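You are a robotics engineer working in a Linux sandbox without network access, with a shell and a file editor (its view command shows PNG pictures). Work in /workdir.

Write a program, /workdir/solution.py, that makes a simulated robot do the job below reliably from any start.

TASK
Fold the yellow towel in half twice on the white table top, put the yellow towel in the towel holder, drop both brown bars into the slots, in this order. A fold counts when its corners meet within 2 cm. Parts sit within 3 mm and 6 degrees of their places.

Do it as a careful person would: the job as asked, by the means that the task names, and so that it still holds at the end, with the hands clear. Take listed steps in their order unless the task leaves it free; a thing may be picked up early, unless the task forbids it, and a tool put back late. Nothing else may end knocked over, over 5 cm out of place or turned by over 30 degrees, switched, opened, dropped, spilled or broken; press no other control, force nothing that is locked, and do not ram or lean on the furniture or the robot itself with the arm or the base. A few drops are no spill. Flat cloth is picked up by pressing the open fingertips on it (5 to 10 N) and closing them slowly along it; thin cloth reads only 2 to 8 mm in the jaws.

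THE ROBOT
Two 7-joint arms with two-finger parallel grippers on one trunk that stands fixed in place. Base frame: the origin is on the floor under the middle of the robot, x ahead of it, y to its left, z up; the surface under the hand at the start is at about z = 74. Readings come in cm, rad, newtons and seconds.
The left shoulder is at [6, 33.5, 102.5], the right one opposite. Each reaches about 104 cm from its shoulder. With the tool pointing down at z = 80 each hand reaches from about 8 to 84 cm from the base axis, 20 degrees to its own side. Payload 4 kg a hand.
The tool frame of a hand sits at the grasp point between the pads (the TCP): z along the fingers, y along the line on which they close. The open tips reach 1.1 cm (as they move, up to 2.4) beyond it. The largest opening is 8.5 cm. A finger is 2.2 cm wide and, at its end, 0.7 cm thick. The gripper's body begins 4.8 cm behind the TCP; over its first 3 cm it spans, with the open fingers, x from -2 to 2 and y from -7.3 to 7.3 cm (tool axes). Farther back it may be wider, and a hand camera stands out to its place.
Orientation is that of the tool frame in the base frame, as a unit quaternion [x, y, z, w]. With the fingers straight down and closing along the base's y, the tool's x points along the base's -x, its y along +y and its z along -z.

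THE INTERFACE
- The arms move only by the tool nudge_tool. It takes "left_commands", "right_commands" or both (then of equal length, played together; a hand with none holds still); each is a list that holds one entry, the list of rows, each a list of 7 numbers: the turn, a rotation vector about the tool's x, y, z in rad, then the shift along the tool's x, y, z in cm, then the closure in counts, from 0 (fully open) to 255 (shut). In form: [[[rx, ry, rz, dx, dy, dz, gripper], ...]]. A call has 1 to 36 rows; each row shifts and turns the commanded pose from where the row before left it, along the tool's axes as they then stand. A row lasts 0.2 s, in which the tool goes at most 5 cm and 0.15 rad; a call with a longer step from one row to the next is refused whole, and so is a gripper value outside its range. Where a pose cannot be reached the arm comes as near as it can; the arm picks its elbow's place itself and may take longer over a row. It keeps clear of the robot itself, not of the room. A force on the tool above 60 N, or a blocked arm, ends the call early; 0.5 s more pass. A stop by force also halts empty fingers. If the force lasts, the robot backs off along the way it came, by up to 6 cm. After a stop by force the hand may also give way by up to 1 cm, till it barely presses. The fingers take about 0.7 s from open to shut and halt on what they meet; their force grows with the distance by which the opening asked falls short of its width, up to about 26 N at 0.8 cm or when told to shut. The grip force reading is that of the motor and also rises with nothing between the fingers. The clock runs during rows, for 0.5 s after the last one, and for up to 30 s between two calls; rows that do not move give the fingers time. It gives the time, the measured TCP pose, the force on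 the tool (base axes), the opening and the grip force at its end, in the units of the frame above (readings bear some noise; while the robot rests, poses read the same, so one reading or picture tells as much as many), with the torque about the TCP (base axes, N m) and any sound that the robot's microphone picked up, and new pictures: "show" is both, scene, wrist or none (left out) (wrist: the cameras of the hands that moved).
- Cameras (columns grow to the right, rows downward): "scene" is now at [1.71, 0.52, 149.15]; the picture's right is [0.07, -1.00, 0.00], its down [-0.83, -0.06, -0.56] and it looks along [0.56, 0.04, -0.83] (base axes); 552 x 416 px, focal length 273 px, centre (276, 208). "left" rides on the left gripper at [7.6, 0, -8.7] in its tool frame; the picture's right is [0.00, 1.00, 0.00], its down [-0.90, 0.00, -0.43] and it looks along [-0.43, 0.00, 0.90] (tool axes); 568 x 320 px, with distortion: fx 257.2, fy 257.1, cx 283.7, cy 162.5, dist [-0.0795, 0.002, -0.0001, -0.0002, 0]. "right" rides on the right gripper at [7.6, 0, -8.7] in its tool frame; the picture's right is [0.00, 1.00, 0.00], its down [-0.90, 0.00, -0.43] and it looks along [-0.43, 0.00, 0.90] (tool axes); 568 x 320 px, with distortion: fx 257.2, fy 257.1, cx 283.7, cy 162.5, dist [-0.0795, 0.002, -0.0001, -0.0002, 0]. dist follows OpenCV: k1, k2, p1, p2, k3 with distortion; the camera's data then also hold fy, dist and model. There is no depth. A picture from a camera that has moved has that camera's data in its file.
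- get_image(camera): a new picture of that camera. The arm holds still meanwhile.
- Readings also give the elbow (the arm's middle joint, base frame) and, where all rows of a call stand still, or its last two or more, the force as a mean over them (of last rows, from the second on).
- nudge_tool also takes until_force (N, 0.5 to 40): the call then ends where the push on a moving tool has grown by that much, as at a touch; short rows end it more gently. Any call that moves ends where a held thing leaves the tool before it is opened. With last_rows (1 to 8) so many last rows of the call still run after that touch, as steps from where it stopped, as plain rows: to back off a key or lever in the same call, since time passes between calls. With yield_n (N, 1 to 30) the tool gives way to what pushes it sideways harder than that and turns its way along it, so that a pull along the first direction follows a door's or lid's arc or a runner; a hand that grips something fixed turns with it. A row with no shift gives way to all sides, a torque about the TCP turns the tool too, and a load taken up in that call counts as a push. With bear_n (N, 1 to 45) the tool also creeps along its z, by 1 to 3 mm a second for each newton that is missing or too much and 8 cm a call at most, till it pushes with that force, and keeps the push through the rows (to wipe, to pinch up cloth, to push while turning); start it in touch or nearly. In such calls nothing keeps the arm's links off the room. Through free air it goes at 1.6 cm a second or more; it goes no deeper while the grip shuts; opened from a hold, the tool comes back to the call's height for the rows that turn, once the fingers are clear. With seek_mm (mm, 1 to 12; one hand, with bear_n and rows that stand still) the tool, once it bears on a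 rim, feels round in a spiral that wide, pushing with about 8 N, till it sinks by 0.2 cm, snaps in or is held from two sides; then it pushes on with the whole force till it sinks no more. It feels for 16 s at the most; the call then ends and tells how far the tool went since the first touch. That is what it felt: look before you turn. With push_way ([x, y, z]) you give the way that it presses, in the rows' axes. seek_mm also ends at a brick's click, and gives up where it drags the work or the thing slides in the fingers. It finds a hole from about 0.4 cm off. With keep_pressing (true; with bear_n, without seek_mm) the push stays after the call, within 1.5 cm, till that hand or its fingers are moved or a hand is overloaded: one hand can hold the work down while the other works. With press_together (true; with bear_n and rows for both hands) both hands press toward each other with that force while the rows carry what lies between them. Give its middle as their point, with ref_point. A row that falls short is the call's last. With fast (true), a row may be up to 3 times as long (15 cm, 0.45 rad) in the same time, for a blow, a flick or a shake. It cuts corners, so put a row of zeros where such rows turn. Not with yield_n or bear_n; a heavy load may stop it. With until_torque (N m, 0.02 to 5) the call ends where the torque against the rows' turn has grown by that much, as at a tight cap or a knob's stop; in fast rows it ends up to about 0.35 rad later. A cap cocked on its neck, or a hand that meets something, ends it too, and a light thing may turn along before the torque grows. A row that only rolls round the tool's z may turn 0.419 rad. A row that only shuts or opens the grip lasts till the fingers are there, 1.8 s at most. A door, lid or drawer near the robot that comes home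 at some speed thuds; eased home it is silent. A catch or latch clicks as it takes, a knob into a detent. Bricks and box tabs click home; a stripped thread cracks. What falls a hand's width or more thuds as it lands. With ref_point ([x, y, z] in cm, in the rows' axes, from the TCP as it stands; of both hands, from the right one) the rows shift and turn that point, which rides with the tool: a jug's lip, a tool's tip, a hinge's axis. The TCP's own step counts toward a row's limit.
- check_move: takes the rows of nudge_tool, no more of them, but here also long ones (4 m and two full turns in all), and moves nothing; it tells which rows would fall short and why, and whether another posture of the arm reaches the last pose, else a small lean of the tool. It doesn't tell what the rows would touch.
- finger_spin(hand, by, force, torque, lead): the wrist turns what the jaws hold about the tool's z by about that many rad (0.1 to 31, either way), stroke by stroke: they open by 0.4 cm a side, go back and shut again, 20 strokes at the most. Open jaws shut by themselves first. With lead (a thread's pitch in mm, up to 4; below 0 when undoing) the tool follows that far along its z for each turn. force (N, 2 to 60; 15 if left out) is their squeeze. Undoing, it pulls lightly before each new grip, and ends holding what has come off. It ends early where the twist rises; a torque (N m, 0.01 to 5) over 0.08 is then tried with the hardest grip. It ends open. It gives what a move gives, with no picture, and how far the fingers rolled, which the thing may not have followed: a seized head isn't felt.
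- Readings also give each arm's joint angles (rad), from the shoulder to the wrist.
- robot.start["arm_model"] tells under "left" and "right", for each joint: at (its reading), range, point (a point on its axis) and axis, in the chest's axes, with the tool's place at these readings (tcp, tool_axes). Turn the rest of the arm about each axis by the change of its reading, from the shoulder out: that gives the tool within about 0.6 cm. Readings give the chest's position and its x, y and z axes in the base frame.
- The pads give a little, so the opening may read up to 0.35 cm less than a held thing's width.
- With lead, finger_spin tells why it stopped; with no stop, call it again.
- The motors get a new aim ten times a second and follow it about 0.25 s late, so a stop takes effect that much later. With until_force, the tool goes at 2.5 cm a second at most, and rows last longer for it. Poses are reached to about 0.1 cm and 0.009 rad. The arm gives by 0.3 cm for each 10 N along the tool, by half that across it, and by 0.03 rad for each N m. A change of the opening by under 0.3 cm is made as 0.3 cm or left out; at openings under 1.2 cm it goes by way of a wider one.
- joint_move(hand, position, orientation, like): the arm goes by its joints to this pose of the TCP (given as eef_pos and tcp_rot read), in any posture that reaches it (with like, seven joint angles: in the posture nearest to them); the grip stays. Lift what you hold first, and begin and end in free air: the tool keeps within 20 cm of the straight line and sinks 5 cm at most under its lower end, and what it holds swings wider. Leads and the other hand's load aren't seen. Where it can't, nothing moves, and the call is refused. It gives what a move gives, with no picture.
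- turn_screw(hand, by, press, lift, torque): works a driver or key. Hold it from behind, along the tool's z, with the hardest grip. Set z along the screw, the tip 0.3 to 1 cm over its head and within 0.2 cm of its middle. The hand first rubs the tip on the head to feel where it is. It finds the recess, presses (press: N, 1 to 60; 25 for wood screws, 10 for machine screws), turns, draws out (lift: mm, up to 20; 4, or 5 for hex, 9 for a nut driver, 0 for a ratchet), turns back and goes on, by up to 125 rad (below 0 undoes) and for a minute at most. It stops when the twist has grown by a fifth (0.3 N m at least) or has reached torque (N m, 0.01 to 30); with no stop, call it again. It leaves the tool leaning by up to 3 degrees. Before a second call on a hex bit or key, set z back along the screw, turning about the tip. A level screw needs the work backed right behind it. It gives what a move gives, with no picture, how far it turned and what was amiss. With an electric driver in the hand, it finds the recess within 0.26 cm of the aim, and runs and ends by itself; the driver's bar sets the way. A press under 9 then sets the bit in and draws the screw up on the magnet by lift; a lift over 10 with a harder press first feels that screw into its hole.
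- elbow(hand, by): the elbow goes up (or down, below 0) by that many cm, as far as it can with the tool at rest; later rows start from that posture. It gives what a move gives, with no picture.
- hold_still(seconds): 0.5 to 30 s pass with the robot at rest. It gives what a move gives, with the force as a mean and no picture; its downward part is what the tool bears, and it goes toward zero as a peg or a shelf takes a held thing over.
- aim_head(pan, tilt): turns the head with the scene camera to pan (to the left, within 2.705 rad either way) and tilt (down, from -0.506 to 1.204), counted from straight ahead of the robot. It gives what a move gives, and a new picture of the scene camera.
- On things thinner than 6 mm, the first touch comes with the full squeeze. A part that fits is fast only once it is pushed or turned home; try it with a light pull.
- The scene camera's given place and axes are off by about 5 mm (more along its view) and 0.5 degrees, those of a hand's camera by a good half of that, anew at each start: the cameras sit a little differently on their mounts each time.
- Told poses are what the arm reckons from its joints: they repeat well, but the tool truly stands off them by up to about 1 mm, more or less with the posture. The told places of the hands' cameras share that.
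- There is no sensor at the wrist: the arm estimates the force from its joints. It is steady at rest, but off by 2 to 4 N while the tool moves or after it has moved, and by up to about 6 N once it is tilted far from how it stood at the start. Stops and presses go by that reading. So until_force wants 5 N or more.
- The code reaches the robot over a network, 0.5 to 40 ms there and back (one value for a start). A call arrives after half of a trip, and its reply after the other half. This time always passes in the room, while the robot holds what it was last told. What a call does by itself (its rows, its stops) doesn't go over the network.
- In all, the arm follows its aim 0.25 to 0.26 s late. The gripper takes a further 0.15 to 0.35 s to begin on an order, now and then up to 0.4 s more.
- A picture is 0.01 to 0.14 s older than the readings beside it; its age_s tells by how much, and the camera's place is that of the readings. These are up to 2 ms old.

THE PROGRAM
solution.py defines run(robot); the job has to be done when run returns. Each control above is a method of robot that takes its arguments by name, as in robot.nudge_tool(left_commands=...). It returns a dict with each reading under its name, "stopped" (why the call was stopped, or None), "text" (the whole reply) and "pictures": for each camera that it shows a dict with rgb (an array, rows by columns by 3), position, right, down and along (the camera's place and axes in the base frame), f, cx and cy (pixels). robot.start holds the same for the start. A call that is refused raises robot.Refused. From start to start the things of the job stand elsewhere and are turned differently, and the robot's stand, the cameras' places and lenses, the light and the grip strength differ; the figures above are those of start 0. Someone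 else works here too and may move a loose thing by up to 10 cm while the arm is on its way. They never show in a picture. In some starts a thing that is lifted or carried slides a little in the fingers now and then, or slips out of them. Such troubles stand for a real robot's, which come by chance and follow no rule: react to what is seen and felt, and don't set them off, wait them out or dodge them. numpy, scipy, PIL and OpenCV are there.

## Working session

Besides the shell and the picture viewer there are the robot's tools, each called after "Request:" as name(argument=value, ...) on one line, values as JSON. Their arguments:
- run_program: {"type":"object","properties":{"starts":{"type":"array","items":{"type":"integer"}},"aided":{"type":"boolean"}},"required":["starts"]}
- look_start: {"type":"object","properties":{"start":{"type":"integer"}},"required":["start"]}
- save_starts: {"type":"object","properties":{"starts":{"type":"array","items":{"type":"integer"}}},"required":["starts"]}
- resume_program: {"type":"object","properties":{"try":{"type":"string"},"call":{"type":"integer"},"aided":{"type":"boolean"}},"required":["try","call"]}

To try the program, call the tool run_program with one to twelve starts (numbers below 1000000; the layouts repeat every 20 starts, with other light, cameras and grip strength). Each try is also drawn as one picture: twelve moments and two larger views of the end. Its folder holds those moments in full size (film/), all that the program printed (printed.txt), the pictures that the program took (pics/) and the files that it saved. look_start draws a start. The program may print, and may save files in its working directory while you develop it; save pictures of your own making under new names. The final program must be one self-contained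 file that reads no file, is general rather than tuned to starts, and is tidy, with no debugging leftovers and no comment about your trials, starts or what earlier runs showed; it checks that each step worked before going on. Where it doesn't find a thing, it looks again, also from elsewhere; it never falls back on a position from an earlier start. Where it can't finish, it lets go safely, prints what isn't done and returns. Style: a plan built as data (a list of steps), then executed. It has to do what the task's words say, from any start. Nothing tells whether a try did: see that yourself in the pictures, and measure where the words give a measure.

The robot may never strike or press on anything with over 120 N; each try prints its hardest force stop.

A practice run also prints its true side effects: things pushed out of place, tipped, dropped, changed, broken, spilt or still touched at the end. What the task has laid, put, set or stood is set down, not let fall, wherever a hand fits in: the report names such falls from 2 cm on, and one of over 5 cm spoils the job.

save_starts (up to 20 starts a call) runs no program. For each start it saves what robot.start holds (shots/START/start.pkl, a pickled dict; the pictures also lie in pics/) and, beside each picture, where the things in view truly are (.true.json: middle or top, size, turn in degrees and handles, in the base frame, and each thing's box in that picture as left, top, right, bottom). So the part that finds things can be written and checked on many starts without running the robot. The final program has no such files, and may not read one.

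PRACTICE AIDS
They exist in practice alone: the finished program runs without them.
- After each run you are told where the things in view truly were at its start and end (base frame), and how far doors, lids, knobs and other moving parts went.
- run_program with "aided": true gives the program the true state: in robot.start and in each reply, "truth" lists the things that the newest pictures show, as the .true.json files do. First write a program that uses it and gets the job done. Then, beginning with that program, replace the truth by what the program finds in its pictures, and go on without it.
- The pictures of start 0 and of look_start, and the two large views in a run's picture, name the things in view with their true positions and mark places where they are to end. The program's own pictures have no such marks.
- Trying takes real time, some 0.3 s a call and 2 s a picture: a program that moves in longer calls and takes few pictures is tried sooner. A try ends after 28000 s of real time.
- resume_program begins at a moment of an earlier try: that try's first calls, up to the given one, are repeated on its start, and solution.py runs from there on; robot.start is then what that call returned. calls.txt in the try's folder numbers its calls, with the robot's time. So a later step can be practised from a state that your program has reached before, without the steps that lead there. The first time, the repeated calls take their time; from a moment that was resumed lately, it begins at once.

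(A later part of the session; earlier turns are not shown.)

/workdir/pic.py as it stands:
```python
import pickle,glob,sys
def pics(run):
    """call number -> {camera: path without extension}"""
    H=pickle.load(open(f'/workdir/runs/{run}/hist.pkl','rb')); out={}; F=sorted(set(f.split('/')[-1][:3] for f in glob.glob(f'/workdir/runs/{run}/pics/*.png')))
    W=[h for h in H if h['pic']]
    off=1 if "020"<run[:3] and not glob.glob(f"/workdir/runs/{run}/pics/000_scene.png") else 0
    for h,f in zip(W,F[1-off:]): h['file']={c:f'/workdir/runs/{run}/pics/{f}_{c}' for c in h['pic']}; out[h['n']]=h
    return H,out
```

Request:
run_program(starts=[200,201,202,203,204,205,206,207,208,209])

```text
start 200: the program ran to its end; ended at 365 s after 210 calls; force stops 0; side effects: none; picture: runs/075_start200/film.png
truly, at the start (base frame, cm): yellow towel middle [60.0, -1.5, 74.1], its own corners [[74.6, 19.3, 74.1], [45.4, 19.3, 74.1], [45.4, -22.1, 74.1], [74.7, -22.4, 74.1]], 99% lying open; white table top top [73.5, -21.5, 74.0], turned 90.0 degrees; towel holder top [59.0, 35.5, 74.8], turned 90.0 degrees; holder bar middle [58.5, -27.9, 75.0], turned -179.0 degrees; holder bar middle [60.3, -37.7, 75.0], turned 179.0 degrees; towel holder middle [59.0, 35.5, 77.0], turned -90.0 degrees; teal mailer left inner wall middle [53.5, -43.8, 74.1], turned to 0.0 degrees (shut 90.0, open 0.0); teal mailer left wall top middle [53.5, -46.7, 74.1], turned to 0.0 degrees (shut 90.0, open 0.0); teal mailer left outer wall middle [53.5, -49.7, 74.1], turned to -0.0 degrees (shut 90.0, open 0.0); teal mailer left front ear middle [45.6, -50.4, 74.1], turned to -0.0 degrees (shut 90.0, open 0.0); teal mailer left back ear middle [61.4, -50.4, 74.1],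 turned to 0.0 degrees (shut 90.0, open 0.0)
truly, at the end (base frame, cm): yellow towel middle [59.2, 35.3, 75.7], its own corners [[49.2, 41.9, 75.8], [48.6, 40.0, 75.0], [49.7, 41.7, 75.0], [49.4, 41.7, 75.5]], 21% lying open; white table top top [73.5, -21.5, 74.0], turned 90.0 degrees; towel holder top [59.0, 35.5, 74.8], turned 90.0 degrees; holder bar middle [65.0, 35.6, 79.0], turned 90.0 degrees; holder bar middle [53.0, 35.5, 79.0], turned 90.0 degrees; teal mailer front wall middle [45.5, -61.0, 74.1], turned to 0.0 degrees (shut 90.0, open 0.0); teal mailer left front ear middle [45.6, -50.4, 74.1], turned to -0.0 degrees (shut 90.0, open 0.0); teal mailer right front ear middle [45.6, -71.6, 74.1], turned to -0.0 degrees (shut 90.0, open 0.0); teal mailer middle [53.5, -61.0, 74.1], turned -90.0 degrees; teal mailer left outer wall middle [53.5, -49.7, 74.1], turned to -0.0 degrees (shut 90.0, open 0.0); teal mailer left wall top middle [53.5, -46.7, 74.1], turned to 0.0 degrees (shut 90.0, open 0.0); teal mailer left inner wall middle [53.5, -43.8, 74.1], turned to 0.0 degrees (shut 90.0, open 0.0); teal mailer right outer wall middle [53.5, -72.2, 74.1], turned to -0.0 degrees (shut 90.0, open 0.0); teal mailer right wall top middle [53.5, -75.2, 74.1], turned to 0.0 degrees (shut 90.0, open 0.0); teal mailer back wall middle [61.6, -61.0, 74.1], turned to -0.0 degrees (shut 90.0, open 0.0); teal mailer left back ear middle [61.4, -50.4, 74.1], turned to 0.0 degrees (shut 90.0, open 0.0)
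truly, parts that move: teal mailer left inner wall turns from 90 (shut) to 0 (open) degrees: 0 at the start, 0 to 0 on the way, 0 at the end; teal mailer left wall top turns from 90 (shut) to 0 (open) degrees: 0 at the start, 0 to 0 on the way, 0 at the end; teal mailer left outer wall turns from 90 (shut) to 0 (open) degrees: -0 at the start, -0 to -0 on the way, -0 at the end; teal mailer left front ear turns from 90 (shut) to 0 (open) degrees: -0 at the start, -0 to -0 on the way, -0 at the end; teal mailer left back ear turns from 90 (shut) to 0 (open) degrees: 0 at the start, 0 to 0 on the way, 0 at the end; teal mailer front wall turns from 90 (shut) to 0 (open) degrees: 0 at the start, 0 to 0 on the way, 0 at the end; teal mailer right front ear turns from 90 (shut) to 0 (open) degrees: -0 at the start, -0 to -0 on the way, -0 at the end; teal mailer right outer wall turns from 90 (shut) to 0 (open) degrees: -0 at the start, -0 to -0 on the way, -0 at the end
Done.

start 201: the program ran to its end; ended at 396 s after 243 calls; force stops 0; side effects: none; picture: runs/075_start201/film.png
truly, at the start (base frame, cm): yellow towel middle [43.3, -4.2, 74.1], its own corners [[56.6, 17.5, 74.1], [27.4, 15.6, 74.1], [30.0, -25.7, 74.1], [59.2, -24.1, 74.1]], 100% lying open; white table top top [53.5, -26.5, 74.0], turned 90.0 degrees; towel holder top [39.0, 30.5, 74.8], turned 90.0 degrees; holder bar middle [51.8, -33.0, 75.0], turned 176.0 degrees; holder bar middle [38.9, -39.4, 75.0], turned 176.0 degrees; towel holder middle [39.0, 30.5, 77.0], turned -90.0 degrees; teal mailer left inner wall middle [33.5, -48.8, 74.1], turned to 0.0 degrees (shut 90.0, open 0.0); teal mailer left wall top middle [33.5, -51.8, 74.1], turned to 0.0 degrees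 (shut 90.0, open 0.0); teal mailer left back ear middle [41.4, -55.4, 74.1], turned to 0.0 degrees (shut 90.0, open 0.0); teal mailer left lid wing middle [49.6, -56.6, 74.1], turned to 0.0 degrees (shut 90.0, open 0.0); teal mailer left outer wall middle [33.5, -54.7, 74.1], turned to -0.0 degrees (shut 90.0, open 0.0)
truly, at the end (base frame, cm): yellow towel middle [38.8, 29.8, 75.6], its own corners [[28.7, 36.2, 75.3], [28.7, 35.7, 74.9], [29.2, 36.0, 75.0], [29.0, 36.1, 75.2]], 22% lying open; white table top top [53.5, -26.5, 74.0], turned 90.0 degrees; towel holder top [39.0, 30.5, 74.8], turned 90.0 degrees; holder bar middle [44.9, 30.4, 79.0], turned 90.0 degrees; holder bar middle [33.0, 30.6, 79.0], turned 90.0 degrees; teal mailer left outer wall middle [33.5, -54.7, 74.1], turned to -0.0 degrees (shut 90.0, open 0.0); teal mailer left back ear middle [41.4, -55.4, 74.1], turned to 0.0 degrees (shut 90.0, open 0.0); teal mailer left wall top middle [33.5, -51.8, 74.1], turned to 0.0 degrees (shut 90.0, open 0.0); teal mailer middle [33.5, -66.0, 74.1], turned -90.0 degrees; teal mailer left inner wall middle [33.5, -48.8, 74.1], turned to 0.0 degrees (shut 90.0, open 0.0); teal mailer back wall middle [41.6, -66.0, 74.1], turned to -0.0 degrees (shut 90.0, open 0.0); teal mailer left front ear middle [25.6, -55.4, 74.1], turned to -0.0 degrees (shut 90.0, open 0.0); teal mailer front wall middle [25.5, -66.0, 74.1], turned to 0.0 degrees (shut 90.0, open 0.0); teal mailer left lid wing middle [49.6, -56.6, 74.1], turned to 0.0 degrees (shut 90.0, open 0.0); teal mailer lid middle [49.5, -66.0, 74.1], turned to -0.0 degrees (shut 90.0, open 0.0); teal mailer right back ear middle [41.4, -76.6, 74.1], turned to 0.0 degrees (shut 90.0, open 0.0)
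truly, parts that move: teal mailer left inner wall turns from 90 (shut) to 0 (open) degrees: 0 at the start, 0 to 0 on the way, 0 at the end; teal mailer left wall top turns from 90 (shut) to 0 (open) degrees: 0 at the start, 0 to 0 on the way, 0 at the end; teal mailer left back ear turns from 90 (shut) to 0 (open) degrees: 0 at the start, 0 to 0 on the way, 0 at the end; teal mailer left lid wing turns from 90 (shut) to 0 (open) degrees: 0 at the start, 0 to 0 on the way, 0 at the end; teal mailer left outer wall turns from 90 (shut) to 0 (open) degrees: -0 at the start, -0 to -0 on the way, -0 at the end; teal mailer back wall turns from 90 (shut) to 0 (open) degrees: -0 at the start, -0 to -0 on the way, -0 at the end; teal mailer left front ear turns from 90 (shut) to 0 (open) degrees: -0 at the start, -0 to -0 on the way, -0 at the end; teal mailer front wall turns from 90 (shut) to 0 (open) degrees: 0 at the start, 0 to 0 on the way, 0 at the end
set one bar into its slots: the fingers met something
set one bar into its slots: stopped in row 20 (right hand): the held thing left the tool; the commanded pose is now the measured one
set the other bar into its slots: stopped in row 20 (right hand): the held thing left the tool; the commanded pose is now the measured one
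Done.

start 202: the program ran to its end; ended at 428 s after 253 calls; force stops 0; side effects: none; picture: runs/075_start202/film.png
truly, at the start (base frame, cm): yellow towel middle [40.0, -1.5, 74.1], its own corners [[54.7, 19.3, 74.1], [25.4, 19.3, 74.1], [25.3, -22.1, 74.1], [54.6, -22.4, 74.1]], 99% lying open; white table top top [53.5, -21.5, 74.0], turned 90.0 degrees; towel holder top [39.0, 35.5, 74.8], turned 90.0 degrees; holder bar middle [54.0, -26.9, 75.0], turned -176.0 degrees; holder bar middle [37.5, -38.6, 75.0], turned 171.0 degrees; teal mailer left inner wall middle [33.5, -43.8, 74.1], turned to 0.0 degrees (shut 90.0, open 0.0); teal mailer left wall top middle [33.5, -46.8, 74.1], turned to 0.0 degrees (shut 90.0, open 0.0); teal mailer left back ear middle [41.4, -50.4, 74.1], turned to 0.0 degrees (shut 90.0, open 0.0); towel holder middle [39.0, 35.5, 77.0], turned -90.0 degrees; teal mailer left lid wing middle [49.6, -51.6, 74.1], turned to 0.0 degrees (shut 90.0, open 0.0); teal mailer left outer wall middle [33.5, -49.7, 74.1], turned to -0.0 degrees (shut 90.0, open 0.0); teal mailer left front ear middle [25.6, -50.4, 74.1], turned to -0.0 degrees (shut 90.0, open 0.0); teal mailer lid middle [49.4, -61.0, 74.1], turned to -0.0 degrees (shut 90.0, open 0.0); teal mailer back wall middle [41.6, -61.0, 74.1], turned to -0.0 degrees (shut 90.0, open 0.0); teal mailer tuck flap middle [57.0, -61.0, 74.1], turned to -0.0 degrees (shut 90.0, open 0.0)
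truly, at the end (base frame, cm): yellow towel middle [39.1, 35.3, 75.6], its own corners [[28.9, 41.2, 75.4], [28.7, 40.5, 74.9], [28.7, 40.7, 75.0], [29.0, 41.0, 75.2]], 22% lying open; white table top top [53.5, -21.5, 74.0], turned 90.0 degrees; towel holder top [39.1, 35.5, 74.8], turned 90.0 degrees; holder bar middle [45.1, 35.6, 79.0], turned 90.0 degrees; holder bar middle [33.0, 35.5, 79.0], turned 90.0 degrees; teal mailer middle [33.5, -61.0, 74.1], turned -90.0 degrees; teal mailer back wall middle [41.6, -61.0, 74.1], turned to -0.0 degrees (shut 90.0, open 0.0); teal mailer left outer wall middle [33.5, -49.7, 74.1], turned to -0.0 degrees (shut 90.0, open 0.0); teal mailer left back ear middle [41.4, -50.4, 74.1], turned to 0.0 degrees (shut 90.0, open 0.0); teal mailer front wall middle [25.5, -61.0, 74.1], turned to 0.0 degrees (shut 90.0, open 0.0); teal mailer left wall top middle [33.5, -46.8, 74.1], turned to 0.0 degrees (shut 90.0, open 0.0); teal mailer left front ear middle [25.6, -50.4, 74.1], turned to -0.0 degrees (shut 90.0, open 0.0); teal mailer lid middle [49.4, -61.0, 74.1], turned to -0.0 degrees (shut 90.0, open 0.0); teal mailer left inner wall middle [33.5, -43.8, 74.1], turned to 0.0 degrees (shut 90.0, open 0.0); teal mailer right outer wall middle [33.5, -72.3, 74.1], turned to -0.0 degrees (shut 90.0, open 0.0); teal mailer right back ear middle [41.4, -71.6, 74.1], turned to 0.0 degrees (shut 90.0, open 0.0)
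truly, parts that move: teal mailer left inner wall turns from 90 (shut) to 0 (open) degrees: 0 at the start, 0 to 0 on the way, 0 at the end; teal mailer left wall top turns from 90 (shut) to 0 (open) degrees: 0 at the start, 0 to 0 on the way, 0 at the end; teal mailer left back ear turns from 90 (shut) to 0 (open) degrees: 0 at the start, 0 to 0 on the way, 0 at the end; teal mailer left lid wing turns from 90 (shut) to 0 (open) degrees: 0 at the start, 0 to 0 on the way, 0 at the end; teal mailer left outer wall turns from 90 (shut) to 0 (open) degrees: -0 at the start, -0 to -0 on the way, -0 at the end; teal mailer left front ear turns from 90 (shut) to 0 (open) degrees: -0 at the start, -0 to -0 on the way, -0 at the end; teal mailer lid turns from 90 (shut) to 0 (open) degrees: -0 at the start, -0 to -0 on the way, -0 at the end; teal mailer back wall turns from 90 (shut) to 0 (open) degrees: -0 at the start, -0 to -0 on the way, -0 at the end
set one bar into its slots: the bar is not in the fingers
Done.

start 203: the program ran to its end; ended at 436 s after 264 calls; force stops 0; side effects: none; picture: runs/075_start203/film.png
truly, at the start (base frame, cm): yellow towel middle [60.8, 4.1, 74.1], its own corners [[71.4, 27.2, 74.1], [42.6, 21.8, 74.1], [50.2, -18.8, 74.1], [79.0, -13.8, 74.1]], 100% lying open; white table top top [68.5, -16.5, 74.0], turned 90.0 degrees; towel holder top [54.0, 40.5, 74.8], turned 90.0 degrees; holder bar middle [55.6, -24.0, 75.0], turned 179.0 degrees; holder bar middle [51.8, -32.0, 75.0], turned 176.0 degrees; towel holder middle [54.0, 40.5, 77.0], turned -90.0 degrees; teal mailer left inner wall middle [48.5, -38.8, 74.1], turned to 0.0 degrees (shut 90.0, open 0.0); teal mailer left wall top middle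 [48.5, -41.8, 74.1], turned to 0.0 degrees (shut 90.0, open 0.0); teal mailer left outer wall middle [48.5, -44.7, 74.1], turned to -0.0 degrees (shut 90.0, open 0.0); teal mailer left back ear middle [56.4, -45.4, 74.1], turned to 0.0 degrees (shut 90.0, open 0.0); teal mailer left front ear middle [40.6, -45.4, 74.1], turned to -0.0 degrees (shut 90.0, open 0.0); teal mailer left lid wing middle [64.6, -46.6, 74.1], turned to 0.0 degrees (shut 90.0, open 0.0)
truly, at the end (base frame, cm): yellow towel middle [53.8, 40.0, 75.7], its own corners [[43.8, 46.3, 75.4], [43.9, 46.2, 74.9], [44.1, 45.9, 75.1], [44.0, 46.2, 75.2]], 21% lying open; white table top top [68.5, -16.5, 74.0], turned 90.0 degrees; towel holder top [53.9, 40.5, 74.8], turned 90.0 degrees; holder bar middle [59.9, 40.6, 79.0], turned 90.0 degrees; holder bar middle [47.9, 40.7, 79.0], turned 90.0 degrees; teal mailer front wall middle [40.5, -56.0, 74.1], turned to 0.0 degrees (shut 90.0, open 0.0); teal mailer right front ear middle [40.6, -66.6, 74.1], turned to -0.0 degrees (shut 90.0, open 0.0); teal mailer middle [48.5, -56.0, 74.1], turned -90.0 degrees; teal mailer left front ear middle [40.6, -45.4, 74.1], turned to -0.0 degrees (shut 90.0, open 0.0); teal mailer right outer wall middle [48.5, -67.3, 74.1], turned to -0.0 degrees (shut 90.0, open 0.0); teal mailer right wall top middle [48.5, -70.2, 74.1], turned to 0.0 degrees (shut 90.0, open 0.0); teal mailer left outer wall middle [48.5, -44.7, 74.1], turned to -0.0 degrees (shut 90.0, open 0.0); teal mailer right inner wall middle [48.5, -73.2, 74.1], turned to 0.0 degrees (shut 90.0, open 0.0); teal mailer left wall top middle [48.5, -41.8, 74.1], turned to 0.0 degrees (shut 90.0, open 0.0); teal mailer back wall middle [56.6, -56.0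, 74.1], turned to -0.0 degrees (shut 90.0, open 0.0); teal mailer right back ear middle [56.4, -66.6, 74.1], turned to 0.0 degrees (shut 90.0, open 0.0)
truly, parts that move: teal mailer left inner wall turns from 90 (shut) to 0 (open) degrees: 0 at the start, 0 to 0 on the way, 0 at the end; teal mailer left wall top turns from 90 (shut) to 0 (open) degrees: 0 at the start, 0 to 0 on the way, 0 at the end; teal mailer left outer wall turns from 90 (shut) to 0 (open) degrees: -0 at the start, -0 to -0 on the way, -0 at the end; teal mailer left back ear turns from 90 (shut) to 0 (open) degrees: 0 at the start, 0 to 0 on the way, 0 at the end; teal mailer left front ear turns from 90 (shut) to 0 (open) degrees: -0 at the start, -0 to -0 on the way, -0 at the end; teal mailer left lid wing turns from 90 (shut) to 0 (open) degrees: 0 at the start, 0 to 0 on the way, 0 at the end; teal mailer front wall turns from 90 (shut) to 0 (open) degrees: 0 at the start, 0 to 0 on the way, 0 at the end; teal mailer right front ear turns from 90 (shut) to 0 (open) degrees: -0 at the start, -0 to -0 on the way, -0 at the end
set the other bar into its slots: the bar is not in the fingers
set the other bar into its slots: stopped in row 6 (left hand): the held thing left the tool; the commanded pose is now the measured one
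Done.

start 204: the program ran to its end; ended at 391 s after 218 calls; force stops 0; side effects: none; picture: runs/075_start204/film.png
truly, at the start (base frame, cm): yellow towel middle [45.0, -6.5, 74.1], its own corners [[59.6, 14.3, 74.1], [30.4, 14.3, 74.1], [30.4, -27.1, 74.1], [59.7, -27.4, 74.1]], 99% lying open; white table top top [58.5, -26.5, 74.0], turned 90.0 degrees; towel holder top [44.0, 30.5, 74.8], turned 90.0 degrees; holder bar middle [41.3, -28.9, 75.0], turned 180.0 degrees; holder bar middle [40.6, -39.2, 75.0], turned 151.0 degrees; towel holder middle [44.0, 30.5, 77.0], turned -90.0 degrees; teal mailer left inner wall middle [38.5, -48.8, 74.1], turned to 0.0 degrees (shut 90.0, open 0.0); teal mailer left back ear middle [46.4, -55.4, 74.1], turned to 0.0 degrees (shut 90.0, open 0.0); teal mailer left lid wing middle [54.6, -56.6, 74.1], turned to 0.0 degrees (shut 90.0, open 0.0); teal mailer left wall top middle [38.5, -51.7, 74.1], turned to 0.0 degrees (shut 90.0, open 0.0); teal mailer left outer wall middle [38.5, -54.7, 74.1], turned to -0.0 degrees (shut 90.0, open 0.0); teal mailer left front ear middle [30.6, -55.4, 74.1], turned to -0.0 degrees (shut 90.0, open 0.0); teal mailer lid middle [54.5, -66.0, 74.1], turned to -0.0 degrees (shut 90.0, open 0.0); teal mailer back wall middle [46.6, -66.0, 74.1], turned to -0.0 degrees (shut 90.0, open 0.0); teal mailer tuck flap middle [62.0, -66.0, 74.1], turned to -0.0 degrees (shut 90.0, open 0.0)
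truly, at the end (base frame, cm): yellow towel middle [43.9, 30.2, 75.7], its own corners [[33.6, 36.3, 75.4], [33.9, 36.2, 74.9], [34.0, 36.0, 75.1], [33.9, 36.2, 75.2]], 21% lying open; white table top top [58.5, -26.5, 74.0], turned 90.0 degrees; towel holder top [44.1, 30.6, 74.8], turned 90.0 degrees; holder bar middle [50.1, 30.6, 79.0], turned 90.0 degrees; holder bar middle [38.0, 30.7, 79.0], turned 90.0 degrees; teal mailer left outer wall middle [38.5, -54.7, 74.1], turned to -0.0 degrees (shut 90.0, open 0.0); teal mailer left front ear middle [30.6, -55.4, 74.1], turned to -0.0 degrees (shut 90.0, open 0.0); teal mailer left wall top middle [38.5, -51.7, 74.1], turned to 0.0 degrees (shut 90.0, open 0.0); teal mailer middle [38.5, -66.0, 74.1], turned -90.0 degrees; teal mailer front wall middle [30.5, -66.0, 74.1], turned to 0.0 degrees (shut 90.0, open 0.0); teal mailer left inner wall middle [38.5, -48.8, 74.1], turned to 0.0 degrees (shut 90.0, open 0.0); teal mailer left back ear middle [46.4, -55.4, 74.1], turned to 0.0 degrees (shut 90.0, open 0.0); teal mailer back wall middle [46.6, -66.0, 74.1], turned to -0.0 degrees (shut 90.0, open 0.0); teal mailer left lid wing middle [54.6, -56.6, 74.1], turned to 0.0 degrees (shut 90.0, open 0.0); teal mailer right front ear middle [30.6, -76.6, 74.1], turned to -0.0 degrees (shut 90.0, open 0.0); teal mailer right outer wall middle [38.5, -77.2, 74.1], turned to -0.0 degrees (shut 90.0, open 0.0)
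truly, parts that move: teal mailer left inner wall turns from 90 (shut) to 0 (open) degrees: 0 at the start, 0 to 0 on the way, 0 at the end; teal mailer left back ear turns from 90 (shut) to 0 (open) degrees: 0 at the start, 0 to 0 on the way, 0 at the end; teal mailer left lid wing turns from 90 (shut) to 0 (open) degrees: 0 at the start, 0 to 0 on the way, 0 at the end; teal mailer left wall top turns from 90 (shut) to 0 (open) degrees: 0 at the start, 0 to 0 on the way, 0 at the end; teal mailer left outer wall turns from 90 (shut) to 0 (open) degrees: -0 at the start, -0 to -0 on the way, -0 at the end; teal mailer left front ear turns from 90 (shut) to 0 (open) degrees: -0 at the start, -0 to -0 on the way, -0 at the end; teal mailer lid turns from 90 (shut) to 0 (open) degrees: -0 at the start, -0 to -0 on the way, -0 at the end; teal mailer back wall turns from 90 (shut) to 0 (open) degrees: -0 at the start, -0 to -0 on the way, -0 at the end
set one bar into its slots: stopped in row 15 (right hand): the held thing left the tool; the commanded pose is now the measured one
Done.

start 205: the program ran to its end; ended at 622 s after 407 calls; force stops 0; side effects: none; picture: runs/075_start205/film.png
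truly, at the start (base frame, cm): yellow towel middle [50.0, 3.5, 74.1], its own corners [[64.6, 24.3, 74.1], [35.4, 24.3, 74.1], [35.4, -17.1, 74.1], [64.7, -17.4, 74.1]], 99% lying open; white table top top [63.5, -16.5, 74.0], turned 90.0 degrees; towel holder top [49.0, 40.5, 74.8], turned 90.0 degrees; holder bar middle [42.3, -20.3, 75.0], turned -175.0 degrees; holder bar middle [54.1, -27.3, 75.0], turned -167.0 degrees; towel holder middle [49.0, 40.5, 77.0], turned -90.0 degrees; teal mailer left inner wall middle [43.5, -38.8, 74.1], turned to 0.0 degrees (shut 90.0, open 0.0); teal mailer left wall top middle [43.5, -41.7, 74.1], turned to 0.0 degrees (shut 90.0, open 0.0); teal mailer left outer wall middle [43.5, -44.7, 74.1], turned to -0.0 degrees (shut 90.0, open 0.0)
truly, at the end (base frame, cm): yellow towel middle [48.5, 39.3, 75.4], its own corners [[38.3, 45.8, 75.4], [38.3, 45.7, 74.9], [38.6, 45.5, 75.1], [38.6, 45.7, 75.2]], 24% lying open; white table top top [63.5, -16.5, 74.0], turned 90.0 degrees; towel holder top [49.1, 40.3, 74.8], turned 90.0 degrees; holder bar middle [55.1, 40.2, 79.0], turned 90.0 degrees; holder bar middle [43.1, 40.4, 79.0], turned -90.0 degrees; teal mailer front wall middle [35.5, -56.0, 74.1], turned to 0.0 degrees (shut 90.0, open 0.0); teal mailer middle [43.5, -56.0, 74.1], turned -90.0 degrees; teal mailer right front ear middle [35.6, -66.6, 74.1], turned to -0.0 degrees (shut 90.0, open 0.0); teal mailer right outer wall middle [43.5, -67.2, 74.1], turned to -0.0 degrees (shut 90.0, open 0.0); teal mailer left front ear middle [35.6, -45.4, 74.1], turned to -0.0 degrees (shut 90.0, open 0.0); teal mailer right wall top middle [43.5, -70.2, 74.1], turned to 0.0 degrees (shut 90.0, open 0.0); teal mailer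 left outer wall middle [43.5, -44.7, 74.1], turned to -0.0 degrees (shut 90.0, open 0.0); teal mailer back wall middle [51.6, -56.0, 74.1], turned to -0.0 degrees (shut 90.0, open 0.0); teal mailer right inner wall middle [43.5, -73.1, 74.1], turned to 0.0 degrees (shut 90.0, open 0.0); teal mailer right back ear middle [51.4, -66.6, 74.1], turned to 0.0 degrees (shut 90.0, open 0.0); teal mailer left wall top middle [43.5, -41.7, 74.1], turned to 0.0 degrees (shut 90.0, open 0.0)
truly, parts that move: teal mailer left inner wall turns from 90 (shut) to 0 (open) degrees: 0 at the start, 0 to 0 on the way, 0 at the end; teal mailer left wall top turns from 90 (shut) to 0 (open) degrees: 0 at the start, 0 to 0 on the way, 0 at the end; teal mailer left outer wall turns from 90 (shut) to 0 (open) degrees: -0 at the start, -0 to -0 on the way, -0 at the end; teal mailer front wall turns from 90 (shut) to 0 (open) degrees: 0 at the start, 0 to 0 on the way, 0 at the end; teal mailer right front ear turns from 90 (shut) to 0 (open) degrees: -0 at the start, -0 to -0 on the way, -0 at the end; teal mailer right outer wall turns from 90 (shut) to 0 (open) degrees: -0 at the start, -0 to -0 on the way, -0 at the end; teal mailer left front ear turns from 90 (shut) to 0 (open) degrees: -0 at the start, -0 to -0 on the way, -0 at the end; teal mailer right wall top turns from 90 (shut) to 0 (open) degrees: 0 at the start, 0 to 0 on the way, 0 at the end
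set one bar into its slots: the fingers met something
Done.

start 206: the program ran to its end; ended at 394 s after 238 calls; force stops 0; side effects: none; picture: runs/075_start206/film.png
truly, at the start (base frame, cm): yellow towel middle [50.0, -1.5, 74.1], its own corners [[64.6, 19.3, 74.1], [35.4, 19.3, 74.1], [35.4, -22.1, 74.1], [64.7, -22.4, 74.1]], 99% lying open; white table top top [63.5, -21.5, 74.0], turned 90.0 degrees; towel holder top [49.0, 35.5, 74.8], turned 90.0 degrees; holder bar middle [43.8, -25.8, 75.0], turned 174.0 degrees; holder bar middle [51.7, -37.3, 75.0], turned 157.0 degrees; towel holder middle [49.0, 35.5, 77.0], turned -90.0 degrees; teal mailer left inner wall middle [43.5, -43.8, 74.1], turned to 0.0 degrees (shut 90.0, open 0.0); teal mailer left wall top middle [43.5, -46.7, 74.1], turned to 0.0 degrees (shut 90.0, open 0.0); teal mailer left back ear middle [51.4, -50.4, 74.1], turned to 0.0 degrees (shut 90.0, open 0.0); teal mailer left outer wall middle [43.5, -49.7, 74.1], turned to -0.0 degrees (shut 90.0, open 0.0); teal mailer left lid wing middle [59.6, -51.6, 74.1], turned to 0.0 degrees (shut 90.0, open 0.0); teal mailer left front ear middle [35.6, -50.4, 74.1], turned to -0.0 degrees (shut 90.0, open 0.0)
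truly, at the end (base frame, cm): yellow towel middle [49.0, 34.4, 75.5], its own corners [[38.9, 41.0, 75.4], [39.0, 40.8, 74.9], [39.2, 40.6, 75.1], [38.9, 40.9, 75.2]], 24% lying open; white table top top [63.5, -21.5, 74.0], turned 90.0 degrees; towel holder top [48.9, 35.5, 74.8], turned 90.0 degrees; holder bar middle [54.9, 35.6, 79.0], turned 90.0 degrees; holder bar middle [42.9, 35.4, 79.0], turned 90.0 degrees; teal mailer front wall middle [35.5, -61.0, 74.1], turned to 0.0 degrees (shut 90.0, open 0.0); teal mailer left front ear middle [35.6, -50.4, 74.1], turned to -0.0 degrees (shut 90.0, open 0.0); teal mailer middle [43.5, -61.0, 74.1], turned -90.0 degrees; teal mailer left outer wall middle [43.5, -49.7, 74.1], turned to -0.0 degrees (shut 90.0, open 0.0); teal mailer right front ear middle [35.6, -71.6, 74.1], turned to -0.0 degrees (shut 90.0, open 0.0); teal mailer left wall top middle [43.5, -46.7, 74.1], turned to 0.0 degrees (shut 90.0, open 0.0); teal mailer back wall middle [51.6, -61.0, 74.1], turned to -0.0 degrees (shut 90.0, open 0.0); teal mailer right outer wall middle [43.5, -72.2, 74.1], turned to -0.0 degrees (shut 90.0, open 0.0); teal mailer left inner wall middle [43.5, -43.8, 74.1], turned to 0.0 degrees (shut 90.0, open 0.0); teal mailer left back ear middle [51.4, -50.4, 74.1], turned to 0.0 degrees (shut 90.0, open 0.0); teal mailer right wall top middle [43.5, -75.2, 74.1], turned to 0.0 degrees (shut 90.0, open 0.0)
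truly, parts that move: teal mailer left inner wall turns from 90 (shut) to 0 (open) degrees: 0 at the start, 0 to 0 on the way, 0 at the end; teal mailer left wall top turns from 90 (shut) to 0 (open) degrees: 0 at the start, 0 to 0 on the way, 0 at the end; teal mailer left back ear turns from 90 (shut) to 0 (open) degrees: 0 at the start, 0 to 0 on the way, 0 at the end; teal mailer left outer wall turns from 90 (shut) to 0 (open) degrees: -0 at the start, -0 to -0 on the way, -0 at the end; teal mailer left lid wing turns from 90 (shut) to 0 (open) degrees: 0 at the start, 0 to 0 on the way, 0 at the end; teal mailer left front ear turns from 90 (shut) to 0 (open) degrees: -0 at the start, -0 to -0 on the way, -0 at the end; teal mailer front wall turns from 90 (shut) to 0 (open) degrees: 0 at the start, 0 to 0 on the way, 0 at the end; teal mailer right front ear turns from 90 (shut) to 0 (open) degrees: -0 at the start, -0 to -0 on the way, -0 at the end
set one bar into its slots: the fingers met something
Done.

start 207: the program ran to its end; ended at 465 s after 291 calls; force stops 0; side effects: none; picture: runs/075_start207/film.png
truly, at the start (base frame, cm): yellow towel middle [53.7, -10.5, 74.1], its own corners [[68.9, 9.9, 74.1], [39.7, 10.7, 74.1], [38.4, -30.7, 74.1], [67.7, -31.8, 74.1]], 100% lying open; white table top top [68.5, -31.5, 74.0], turned 90.0 degrees; towel holder top [54.0, 25.5, 74.8], turned 90.0 degrees; holder bar middle [57.7, -40.4, 75.0], turned -177.0 degrees; holder bar middle [55.8, -47.4, 75.0], turned -11.0 degrees; towel holder middle [54.0, 25.5, 77.0], turned -90.0 degrees; teal mailer left inner wall middle [48.5, -53.8, 74.1], turned to 0.0 degrees (shut 90.0, open 0.0); teal mailer left wall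 top middle [48.5, -56.7, 74.1], turned to 0.0 degrees (shut 90.0, open 0.0)
truly, at the end (base frame, cm): yellow towel middle [54.2, 24.9, 75.7], its own corners [[44.0, 31.1, 75.4], [44.1, 30.8, 74.9], [44.3, 30.7, 75.1], [44.3, 31.0, 75.2]], 21% lying open; white table top top [68.5, -31.5, 74.0], turned 90.0 degrees; towel holder top [54.0, 25.5, 74.8], turned 90.0 degrees; holder bar middle [59.9, 25.6, 79.0], turned 90.0 degrees; holder bar middle [47.9, 25.4, 79.0], turned -90.0 degrees; teal mailer left front ear middle [40.6, -60.4, 74.1], turned to -0.0 degrees (shut 90.0, open 0.0); teal mailer left wall top middle [48.5, -56.7, 74.1], turned to 0.0 degrees (shut 90.0, open 0.0); teal mailer left outer wall middle [48.5, -59.7, 74.1], turned to -0.0 degrees (shut 90.0, open 0.0); teal mailer left inner wall middle [48.5, -53.8, 74.1], turned to 0.0 degrees (shut 90.0, open 0.0); teal mailer front wall middle [40.5, -71.0, 74.1], turned to 0.0 degrees (shut 90.0, open 0.0); teal mailer middle [48.5, -71.0, 74.1], turned -90.0 degrees; teal mailer left back ear middle [56.4, -60.4, 74.1], turned to 0.0 degrees (shut 90.0, open 0.0); teal mailer right front ear middle [40.6, -81.6, 74.1], turned to -0.0 degrees (shut 90.0, open 0.0); teal mailer back wall middle [56.6, -71.0, 74.1], turned to -0.0 degrees (shut 90.0, open 0.0); teal mailer right outer wall middle [48.5, -82.2, 74.1], turned to -0.0 degrees (shut 90.0, open 0.0); teal mailer left lid wing middle [64.6, -61.6, 74.1], turned to 0.0 degrees (shut 90.0, open 0.0)
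truly, parts that move: teal mailer left inner wall turns from 90 (shut) to 0 (open) degrees: 0 at the start, 0 to 0 on the way, 0 at the end; teal mailer left wall top turns from 90 (shut) to 0 (open) degrees: 0 at the start, 0 to 0 on the way, 0 at the end; teal mailer left front ear turns from 90 (shut) to 0 (open) degrees: -0 at the start, -0 to -0 on the way, -0 at the end; teal mailer left outer wall turns from 90 (shut) to 0 (open) degrees: -0 at the start, -0 to -0 on the way, -0 at the end; teal mailer front wall turns from 90 (shut) to 0 (open) degrees: 0 at the start, 0 to 0 on the way, 0 at the end; teal mailer left back ear turns from 90 (shut) to 0 (open) degrees: 0 at the start, 0 to 0 on the way, 0 at the end; teal mailer right front ear turns from 90 (shut) to 0 (open) degrees: -0 at the start, -0 to -0 on the way, -0 at the end; teal mailer back wall turns from 90 (shut) to 0 (open) degrees: -0 at the start, -0 to -0 on the way, -0 at the end
set one bar into its slots: the fingers met something
set one bar into its slots: stopped in row 8 (right hand): the held thing left the tool; the commanded pose is now the measured one
set one bar into its slots: stopped in row 11 (right hand): the held thing left the tool; the commanded pose is now the measured one
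set one bar into its slots: stopped in row 4 (left hand): the held thing left the tool; the commanded pose is now the measured one
Done.

start 208: the program ran to its end; ended at 402 s after 236 calls; force stops 0; side effects: none; picture: runs/075_start208/film.png
truly, at the start (base frame, cm): yellow towel middle [45.0, -6.5, 74.1], its own corners [[59.6, 14.3, 74.1], [30.4, 14.3, 74.1], [30.4, -27.1, 74.1], [59.7, -27.4, 74.1]], 99% lying open; white table top top [58.5, -26.5, 74.0], turned 90.0 degrees; towel holder top [44.0, 30.5, 74.8], turned 90.0 degrees; holder bar middle [45.9, -32.8, 75.0], turned 1.0 degrees; holder bar middle [51.3, -44.0, 75.0], turned 168.0 degrees; towel holder middle [44.0, 30.5, 77.0], turned -90.0 degrees; teal mailer left inner wall middle [38.5, -48.8, 74.1], turned to 0.0 degrees (shut 90.0, open 0.0); teal mailer left wall top middle [38.5, -51.7, 74.1], turned to 0.0 degrees (shut 90.0, open 0.0); teal mailer left back ear middle [46.4, -55.4, 74.1], turned to 0.0 degrees (shut 90.0, open 0.0); teal mailer left outer wall middle [38.5, -54.7, 74.1], turned to -0.0 degrees (shut 90.0, open 0.0)
truly, at the end (base frame, cm): yellow towel middle [44.1, 29.2, 75.3], its own corners [[34.1, 36.2, 75.4], [34.0, 35.9, 74.9], [34.5, 35.8, 75.1], [34.4, 36.1, 75.2]], 25% lying open; white table top top [58.5, -26.5, 74.0], turned 90.0 degrees; towel holder top [43.9, 30.5, 74.8], turned 90.0 degrees; holder bar middle [49.9, 30.5, 79.0], turned -90.0 degrees; holder bar middle [37.9, 30.6, 79.0], turned 90.0 degrees; teal mailer left outer wall middle [38.5, -54.7, 74.1], turned to -0.0 degrees (shut 90.0, open 0.0); teal mailer left front ear middle [30.6, -55.4, 74.1], turned to -0.0 degrees (shut 90.0, open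 0.0); teal mailer left wall top middle [38.5, -51.7, 74.1], turned to 0.0 degrees (shut 90.0, open 0.0); teal mailer middle [38.5, -66.0, 74.1], turned -90.0 degrees; teal mailer left inner wall middle [38.5, -48.8, 74.1], turned to 0.0 degrees (shut 90.0, open 0.0); teal mailer front wall middle [30.5, -66.0, 74.1], turned to 0.0 degrees (shut 90.0, open 0.0); teal mailer left back ear middle [46.4, -55.4, 74.1], turned to 0.0 degrees (shut 90.0, open 0.0); teal mailer back wall middle [46.6, -66.0, 74.1], turned to -0.0 degrees (shut 90.0, open 0.0); teal mailer left lid wing middle [54.6, -56.6, 74.1], turned to 0.0 degrees (shut 90.0, open 0.0); teal mailer right front ear middle [30.6, -76.6, 74.1], turned to -0.0 degrees (shut 90.0, open 0.0); teal mailer right outer wall middle [38.5, -77.2, 74.1], turned to -0.0 degrees (shut 90.0, open 0.0)
truly, parts that move: teal mailer left inner wall turns from 90 (shut) to 0 (open) degrees: 0 at the start, 0 to 0 on the way, 0 at the end; teal mailer left wall top turns from 90 (shut) to 0 (open) degrees: 0 at the start, 0 to 0 on the way, 0 at the end; teal mailer left back ear turns from 90 (shut) to 0 (open) degrees: 0 at the start, 0 to 0 on the way, 0 at the end; teal mailer left outer wall turns from 90 (shut) to 0 (open) degrees: -0 at the start, -0 to -0 on the way, -0 at the end; teal mailer left front ear turns from 90 (shut) to 0 (open) degrees: -0 at the start, -0 to -0 on the way, -0 at the end; teal mailer front wall turns from 90 (shut) to 0 (open) degrees: 0 at the start, 0 to 0 on the way, 0 at the end; teal mailer back wall turns from 90 (shut) to 0 (open) degrees: -0 at the start, -0 to -0 on the way, -0 at the end; teal mailer left lid wing turns from 90 (shut) to 0 (open) degrees: 0 at the start, 0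 to 0 on the way, 0 at the end
set the other bar into its slots: stopped in row 17 (right hand): the held thing left the tool; the commanded pose is now the measured one
Done.

start 209: the program ran to its end; ended at 387 s after 209 calls; force stops 0; side effects: none; picture: runs/075_start209/film.png
truly, at the start (base frame, cm): yellow towel middle [43.0, -4.9, 74.1], its own corners [[57.6, 16.0, 74.1], [28.3, 15.8, 74.1], [28.4, -25.6, 74.1], [57.7, -25.7, 74.1]], 99% lying open; white table top top [58.5, -26.5, 74.0], turned 90.0 degrees; towel holder top [44.0, 30.5, 74.8], turned 90.0 degrees; holder bar middle [38.5, -34.3, 75.0], turned -172.0 degrees; holder bar middle [43.5, -41.4, 75.0], turned -4.0 degrees; towel holder middle [44.0, 30.5, 77.0], turned -90.0 degrees; teal mailer left inner wall middle [38.5, -48.8, 74.1], turned to 0.0 degrees (shut 90.0, open 0.0); teal mailer left wall top middle [38.5, -51.7, 74.1], turned to 0.0 degrees (shut 90.0, open 0.0); teal mailer left back ear middle [46.4, -55.4, 74.1], turned to 0.0 degrees (shut 90.0, open 0.0); teal mailer left outer wall middle [38.5, -54.7, 74.1], turned to -0.0 degrees (shut 90.0, open 0.0)
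truly, at the end (base frame, cm): yellow towel middle [42.7, 29.4, 75.3], its own corners [[32.8, 36.5, 75.4], [32.9, 36.4, 74.9], [33.1, 36.3, 75.1], [32.9, 36.2, 75.2]], 25% lying open; white table top top [58.5, -26.5, 74.0], turned 90.0 degrees; towel holder top [43.5, 30.6, 74.8], turned 89.0 degrees; holder bar middle [49.6, 30.4, 79.0], turned -91.0 degrees; holder bar middle [37.5, 30.8, 79.0], turned -91.0 degrees; teal mailer left outer wall middle [38.5, -54.7, 74.1], turned to -0.0 degrees (shut 90.0, open 0.0); teal mailer left front ear middle [30.6, -55.4, 74.1], turned to -0.0 degrees (shut 90.0, open 0.0); teal mailer left wall top middle [38.5, -51.7, 74.1], turned to 0.0 degrees (shut 90.0, open 0.0); teal mailer middle [38.5, -66.0, 74.1], turned -90.0 degrees; teal mailer left inner wall middle [38.5, -48.8, 74.1], turned to 0.0 degrees (shut 90.0, open 0.0); teal mailer front wall middle [30.5, -66.0, 74.1], turned to 0.0 degrees (shut 90.0, open 0.0); teal mailer left back ear middle [46.4, -55.4, 74.1], turned to 0.0 degrees (shut 90.0, open 0.0); teal mailer back wall middle [46.6, -66.0, 74.1], turned to -0.0 degrees (shut 90.0, open 0.0); teal mailer left lid wing middle [54.6, -56.6, 74.1], turned to 0.0 degrees (shut 90.0, open 0.0); teal mailer right front ear middle [30.6, -76.6, 74.1], turned to -0.0 degrees (shut 90.0, open 0.0); teal mailer right outer wall middle [38.5, -77.2, 74.1], turned to -0.0 degrees (shut 90.0, open 0.0)
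truly, parts that move: teal mailer left inner wall turns from 90 (shut) to 0 (open) degrees: 0 at the start, 0 to 0 on the way, 0 at the end; teal mailer left wall top turns from 90 (shut) to 0 (open) degrees: 0 at the start, 0 to 0 on the way, 0 at the end; teal mailer left back ear turns from 90 (shut) to 0 (open) degrees: 0 at the start, 0 to 0 on the way, 0 at the end; teal mailer left outer wall turns from 90 (shut) to 0 (open) degrees: -0 at the start, -0 to -0 on the way, -0 at the end; teal mailer left front ear turns from 90 (shut) to 0 (open) degrees: -0 at the start, -0 to -0 on the way, -0 at the end; teal mailer front wall turns from 90 (shut) to 0 (open) degrees: 0 at the start, 0 to 0 on the way, 0 at the end; teal mailer back wall turns from 90 (shut) to 0 (open) degrees: -0 at the start, -0 to -0 on the way, -0 at the end; teal mailer left lid wing turns from 90 (shut) to 0 (open) degrees: 0 at the start, 0 to 0 on the way, 0 at the end
Done.
```

View /workdir/runs/075_start200/film.png

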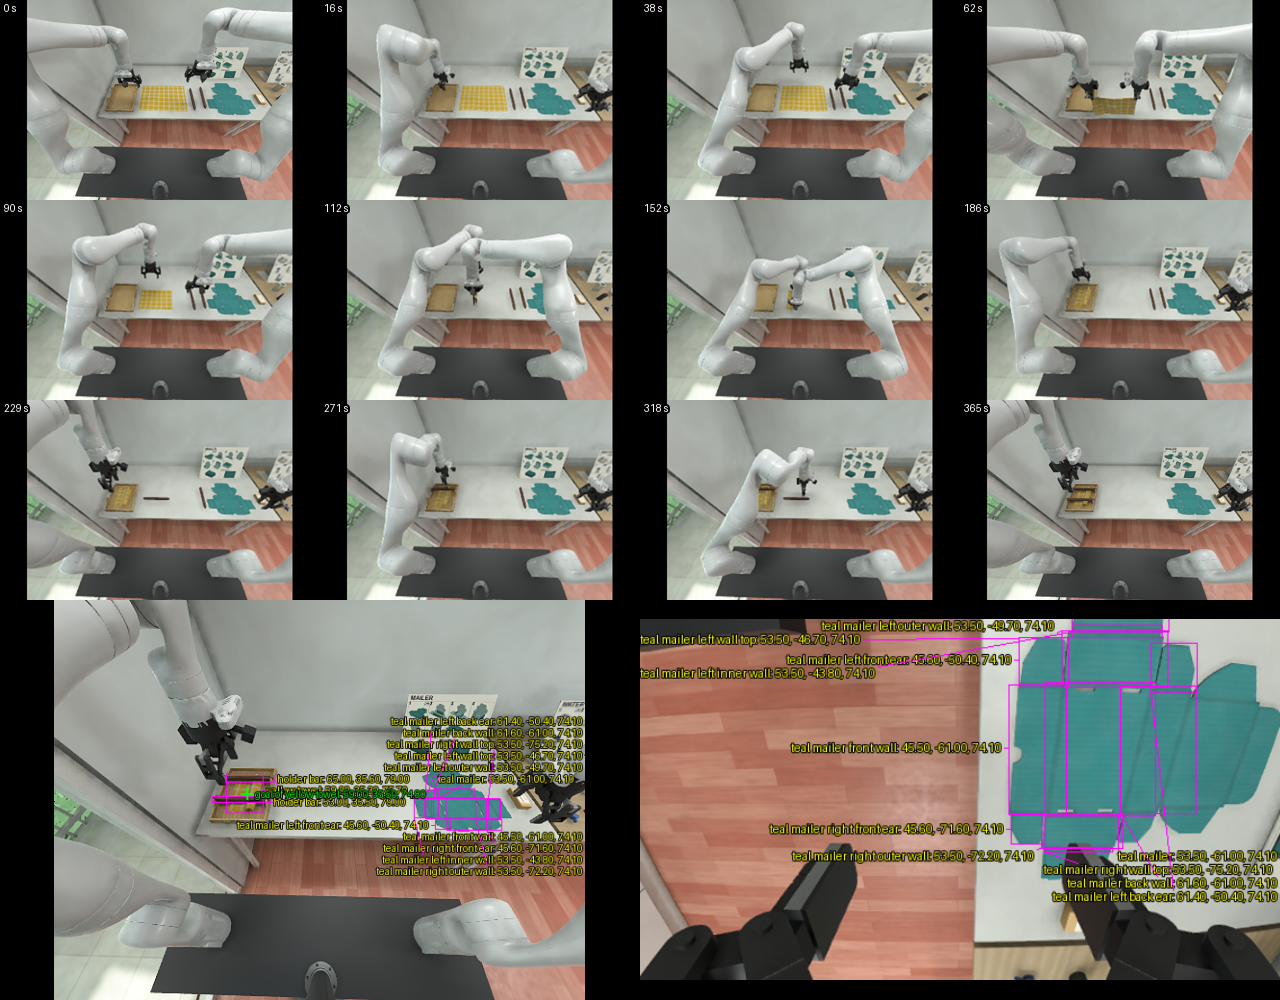

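```bash
cd /workdir && ls runs/075_start200/pics | grep png | tr '\n' ' '; cat show.py; sed -n 40,100p runs/075_start200/calls.txt | cut -c1-110
```

```text
000_left.png 000_right.png 000_scene.png 003_scene.png 007_left.png 010_left.png 014_left.png 018_left.png 021_left.png 023_scene.png 029_left.png 032_left.png 053_left.png 058_left.png 061_left.png 082_left.png 087_left.png 090_left.png 102_left.png 112_left.png 114_scene.png 119_right.png 123_right.png 141_left.png 144_left.png 154_left.png 164_left.png 168_left.png 171_left.png 174_scene.png 179_right.png 182_right.png 200_left.png 204_left.png 213_left.png 216_left.png 226_left.png 230_left.png 233_left.png 238_left.png 241_left.png # show.py cols scale run:call ...   (picture at or just before that call)
import sys,cv2,numpy as np
from pic import pics
cols=int(sys.argv[1]); sc=float(sys.argv[2]); ims=[]
for a in sys.argv[3:]:
    run,n,*crop=a.split(':'); r,s=run.split('_'); H,P=pics(f'{r}_start{s}'); k=max(x for x in P if x<=int(n)); f=list(P[k]['file'].values())[0]
    im=cv2.imread(f+'.png')
    if crop: x0,y0,x1,y1=map(int,crop[0].split(',')); im=im[y0:y1,x0:x1]
    im=cv2.resize(im,None,fx=sc,fy=sc,interpolation=cv2.INTER_CUBIC if sc>1 else cv2.INTER_AREA); cv2.putText(im,f'{run}:{k}',(3,14),0,0.5,(0,0,255),1); ims.append(im)
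h=max(i.shape[0] for i in ims); w=max(i.shape[1] for i in ims); M=np.zeros((-(-len(ims)//cols)*h,cols*w,3),np.uint8)
for k,i in enumerate(ims): M[k//cols*h:k//cols*h+i.shape[0],k%cols*w:k%cols*w+i.shape[1]]=i
cv2.imwrite('/workdir/v/a.png',M)
40 86.5 s nudge_tool
41 87.5 s hold_still
42 87.5 s get_image
43 88.3 s joint_move
44 89.1 s joint_move
45 90.1 s hold_still
46 90.1 s get_image
47 93.0 s nudge_tool
48 94.0 s hold_still
49 94.0 s get_image
50 95.6 s nudge_tool
51 97.7 s nudge_tool
52 106.0 s nudge_tool
53 107.7 s nudge_tool
54 109.5 s nudge_tool
55 112.1 s nudge_tool
56 116.2 s nudge_tool
57 123.1 s nudge_tool
58 125.4 s nudge_tool
59 126.7 s nudge_tool
60 128.9 s joint_move
61 130.4 s nudge_tool
62 132.4 s joint_move
63 133.9 s nudge_tool
64 134.9 s hold_still
65 135.0 s get_image
66 135.8 s joint_move
67 136.7 s joint_move
68 137.7 s hold_still
69 137.7 s get_image
70 139.9 s nudge_tool
71 140.9 s hold_still
72 140.9 s get_image
73 142.6 s nudge_tool
74 144.7 s nudge_tool
75 152.4 s nudge_tool
76 154.1 s nudge_tool
77 156.8 s nudge_tool
78 161.0 s nudge_tool
79 162.1 s elbow
80 166.2 s nudge_tool
81 167.3 s hold_still
82 167.3 s get_image
83 171.4 s nudge_tool
84 175.7 s nudge_tool
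85 178.1 s nudge_tool
86 179.4 s nudge_tool
87 185.7 s joint_move
88 191.9 s joint_move
89 192.9 s hold_still
90 192.9 s get_image
91 194.0 s hold_still
92 194.0 s get_image
93 198.2 s joint_move
94 201.6 s joint_move
95 202.7 s nudge_tool
96 203.7 s hold_still
97 203.7 s get_image
98 204.6 s nudge_tool
99 205.6 s hold_still
100 205.6 s get_image
```

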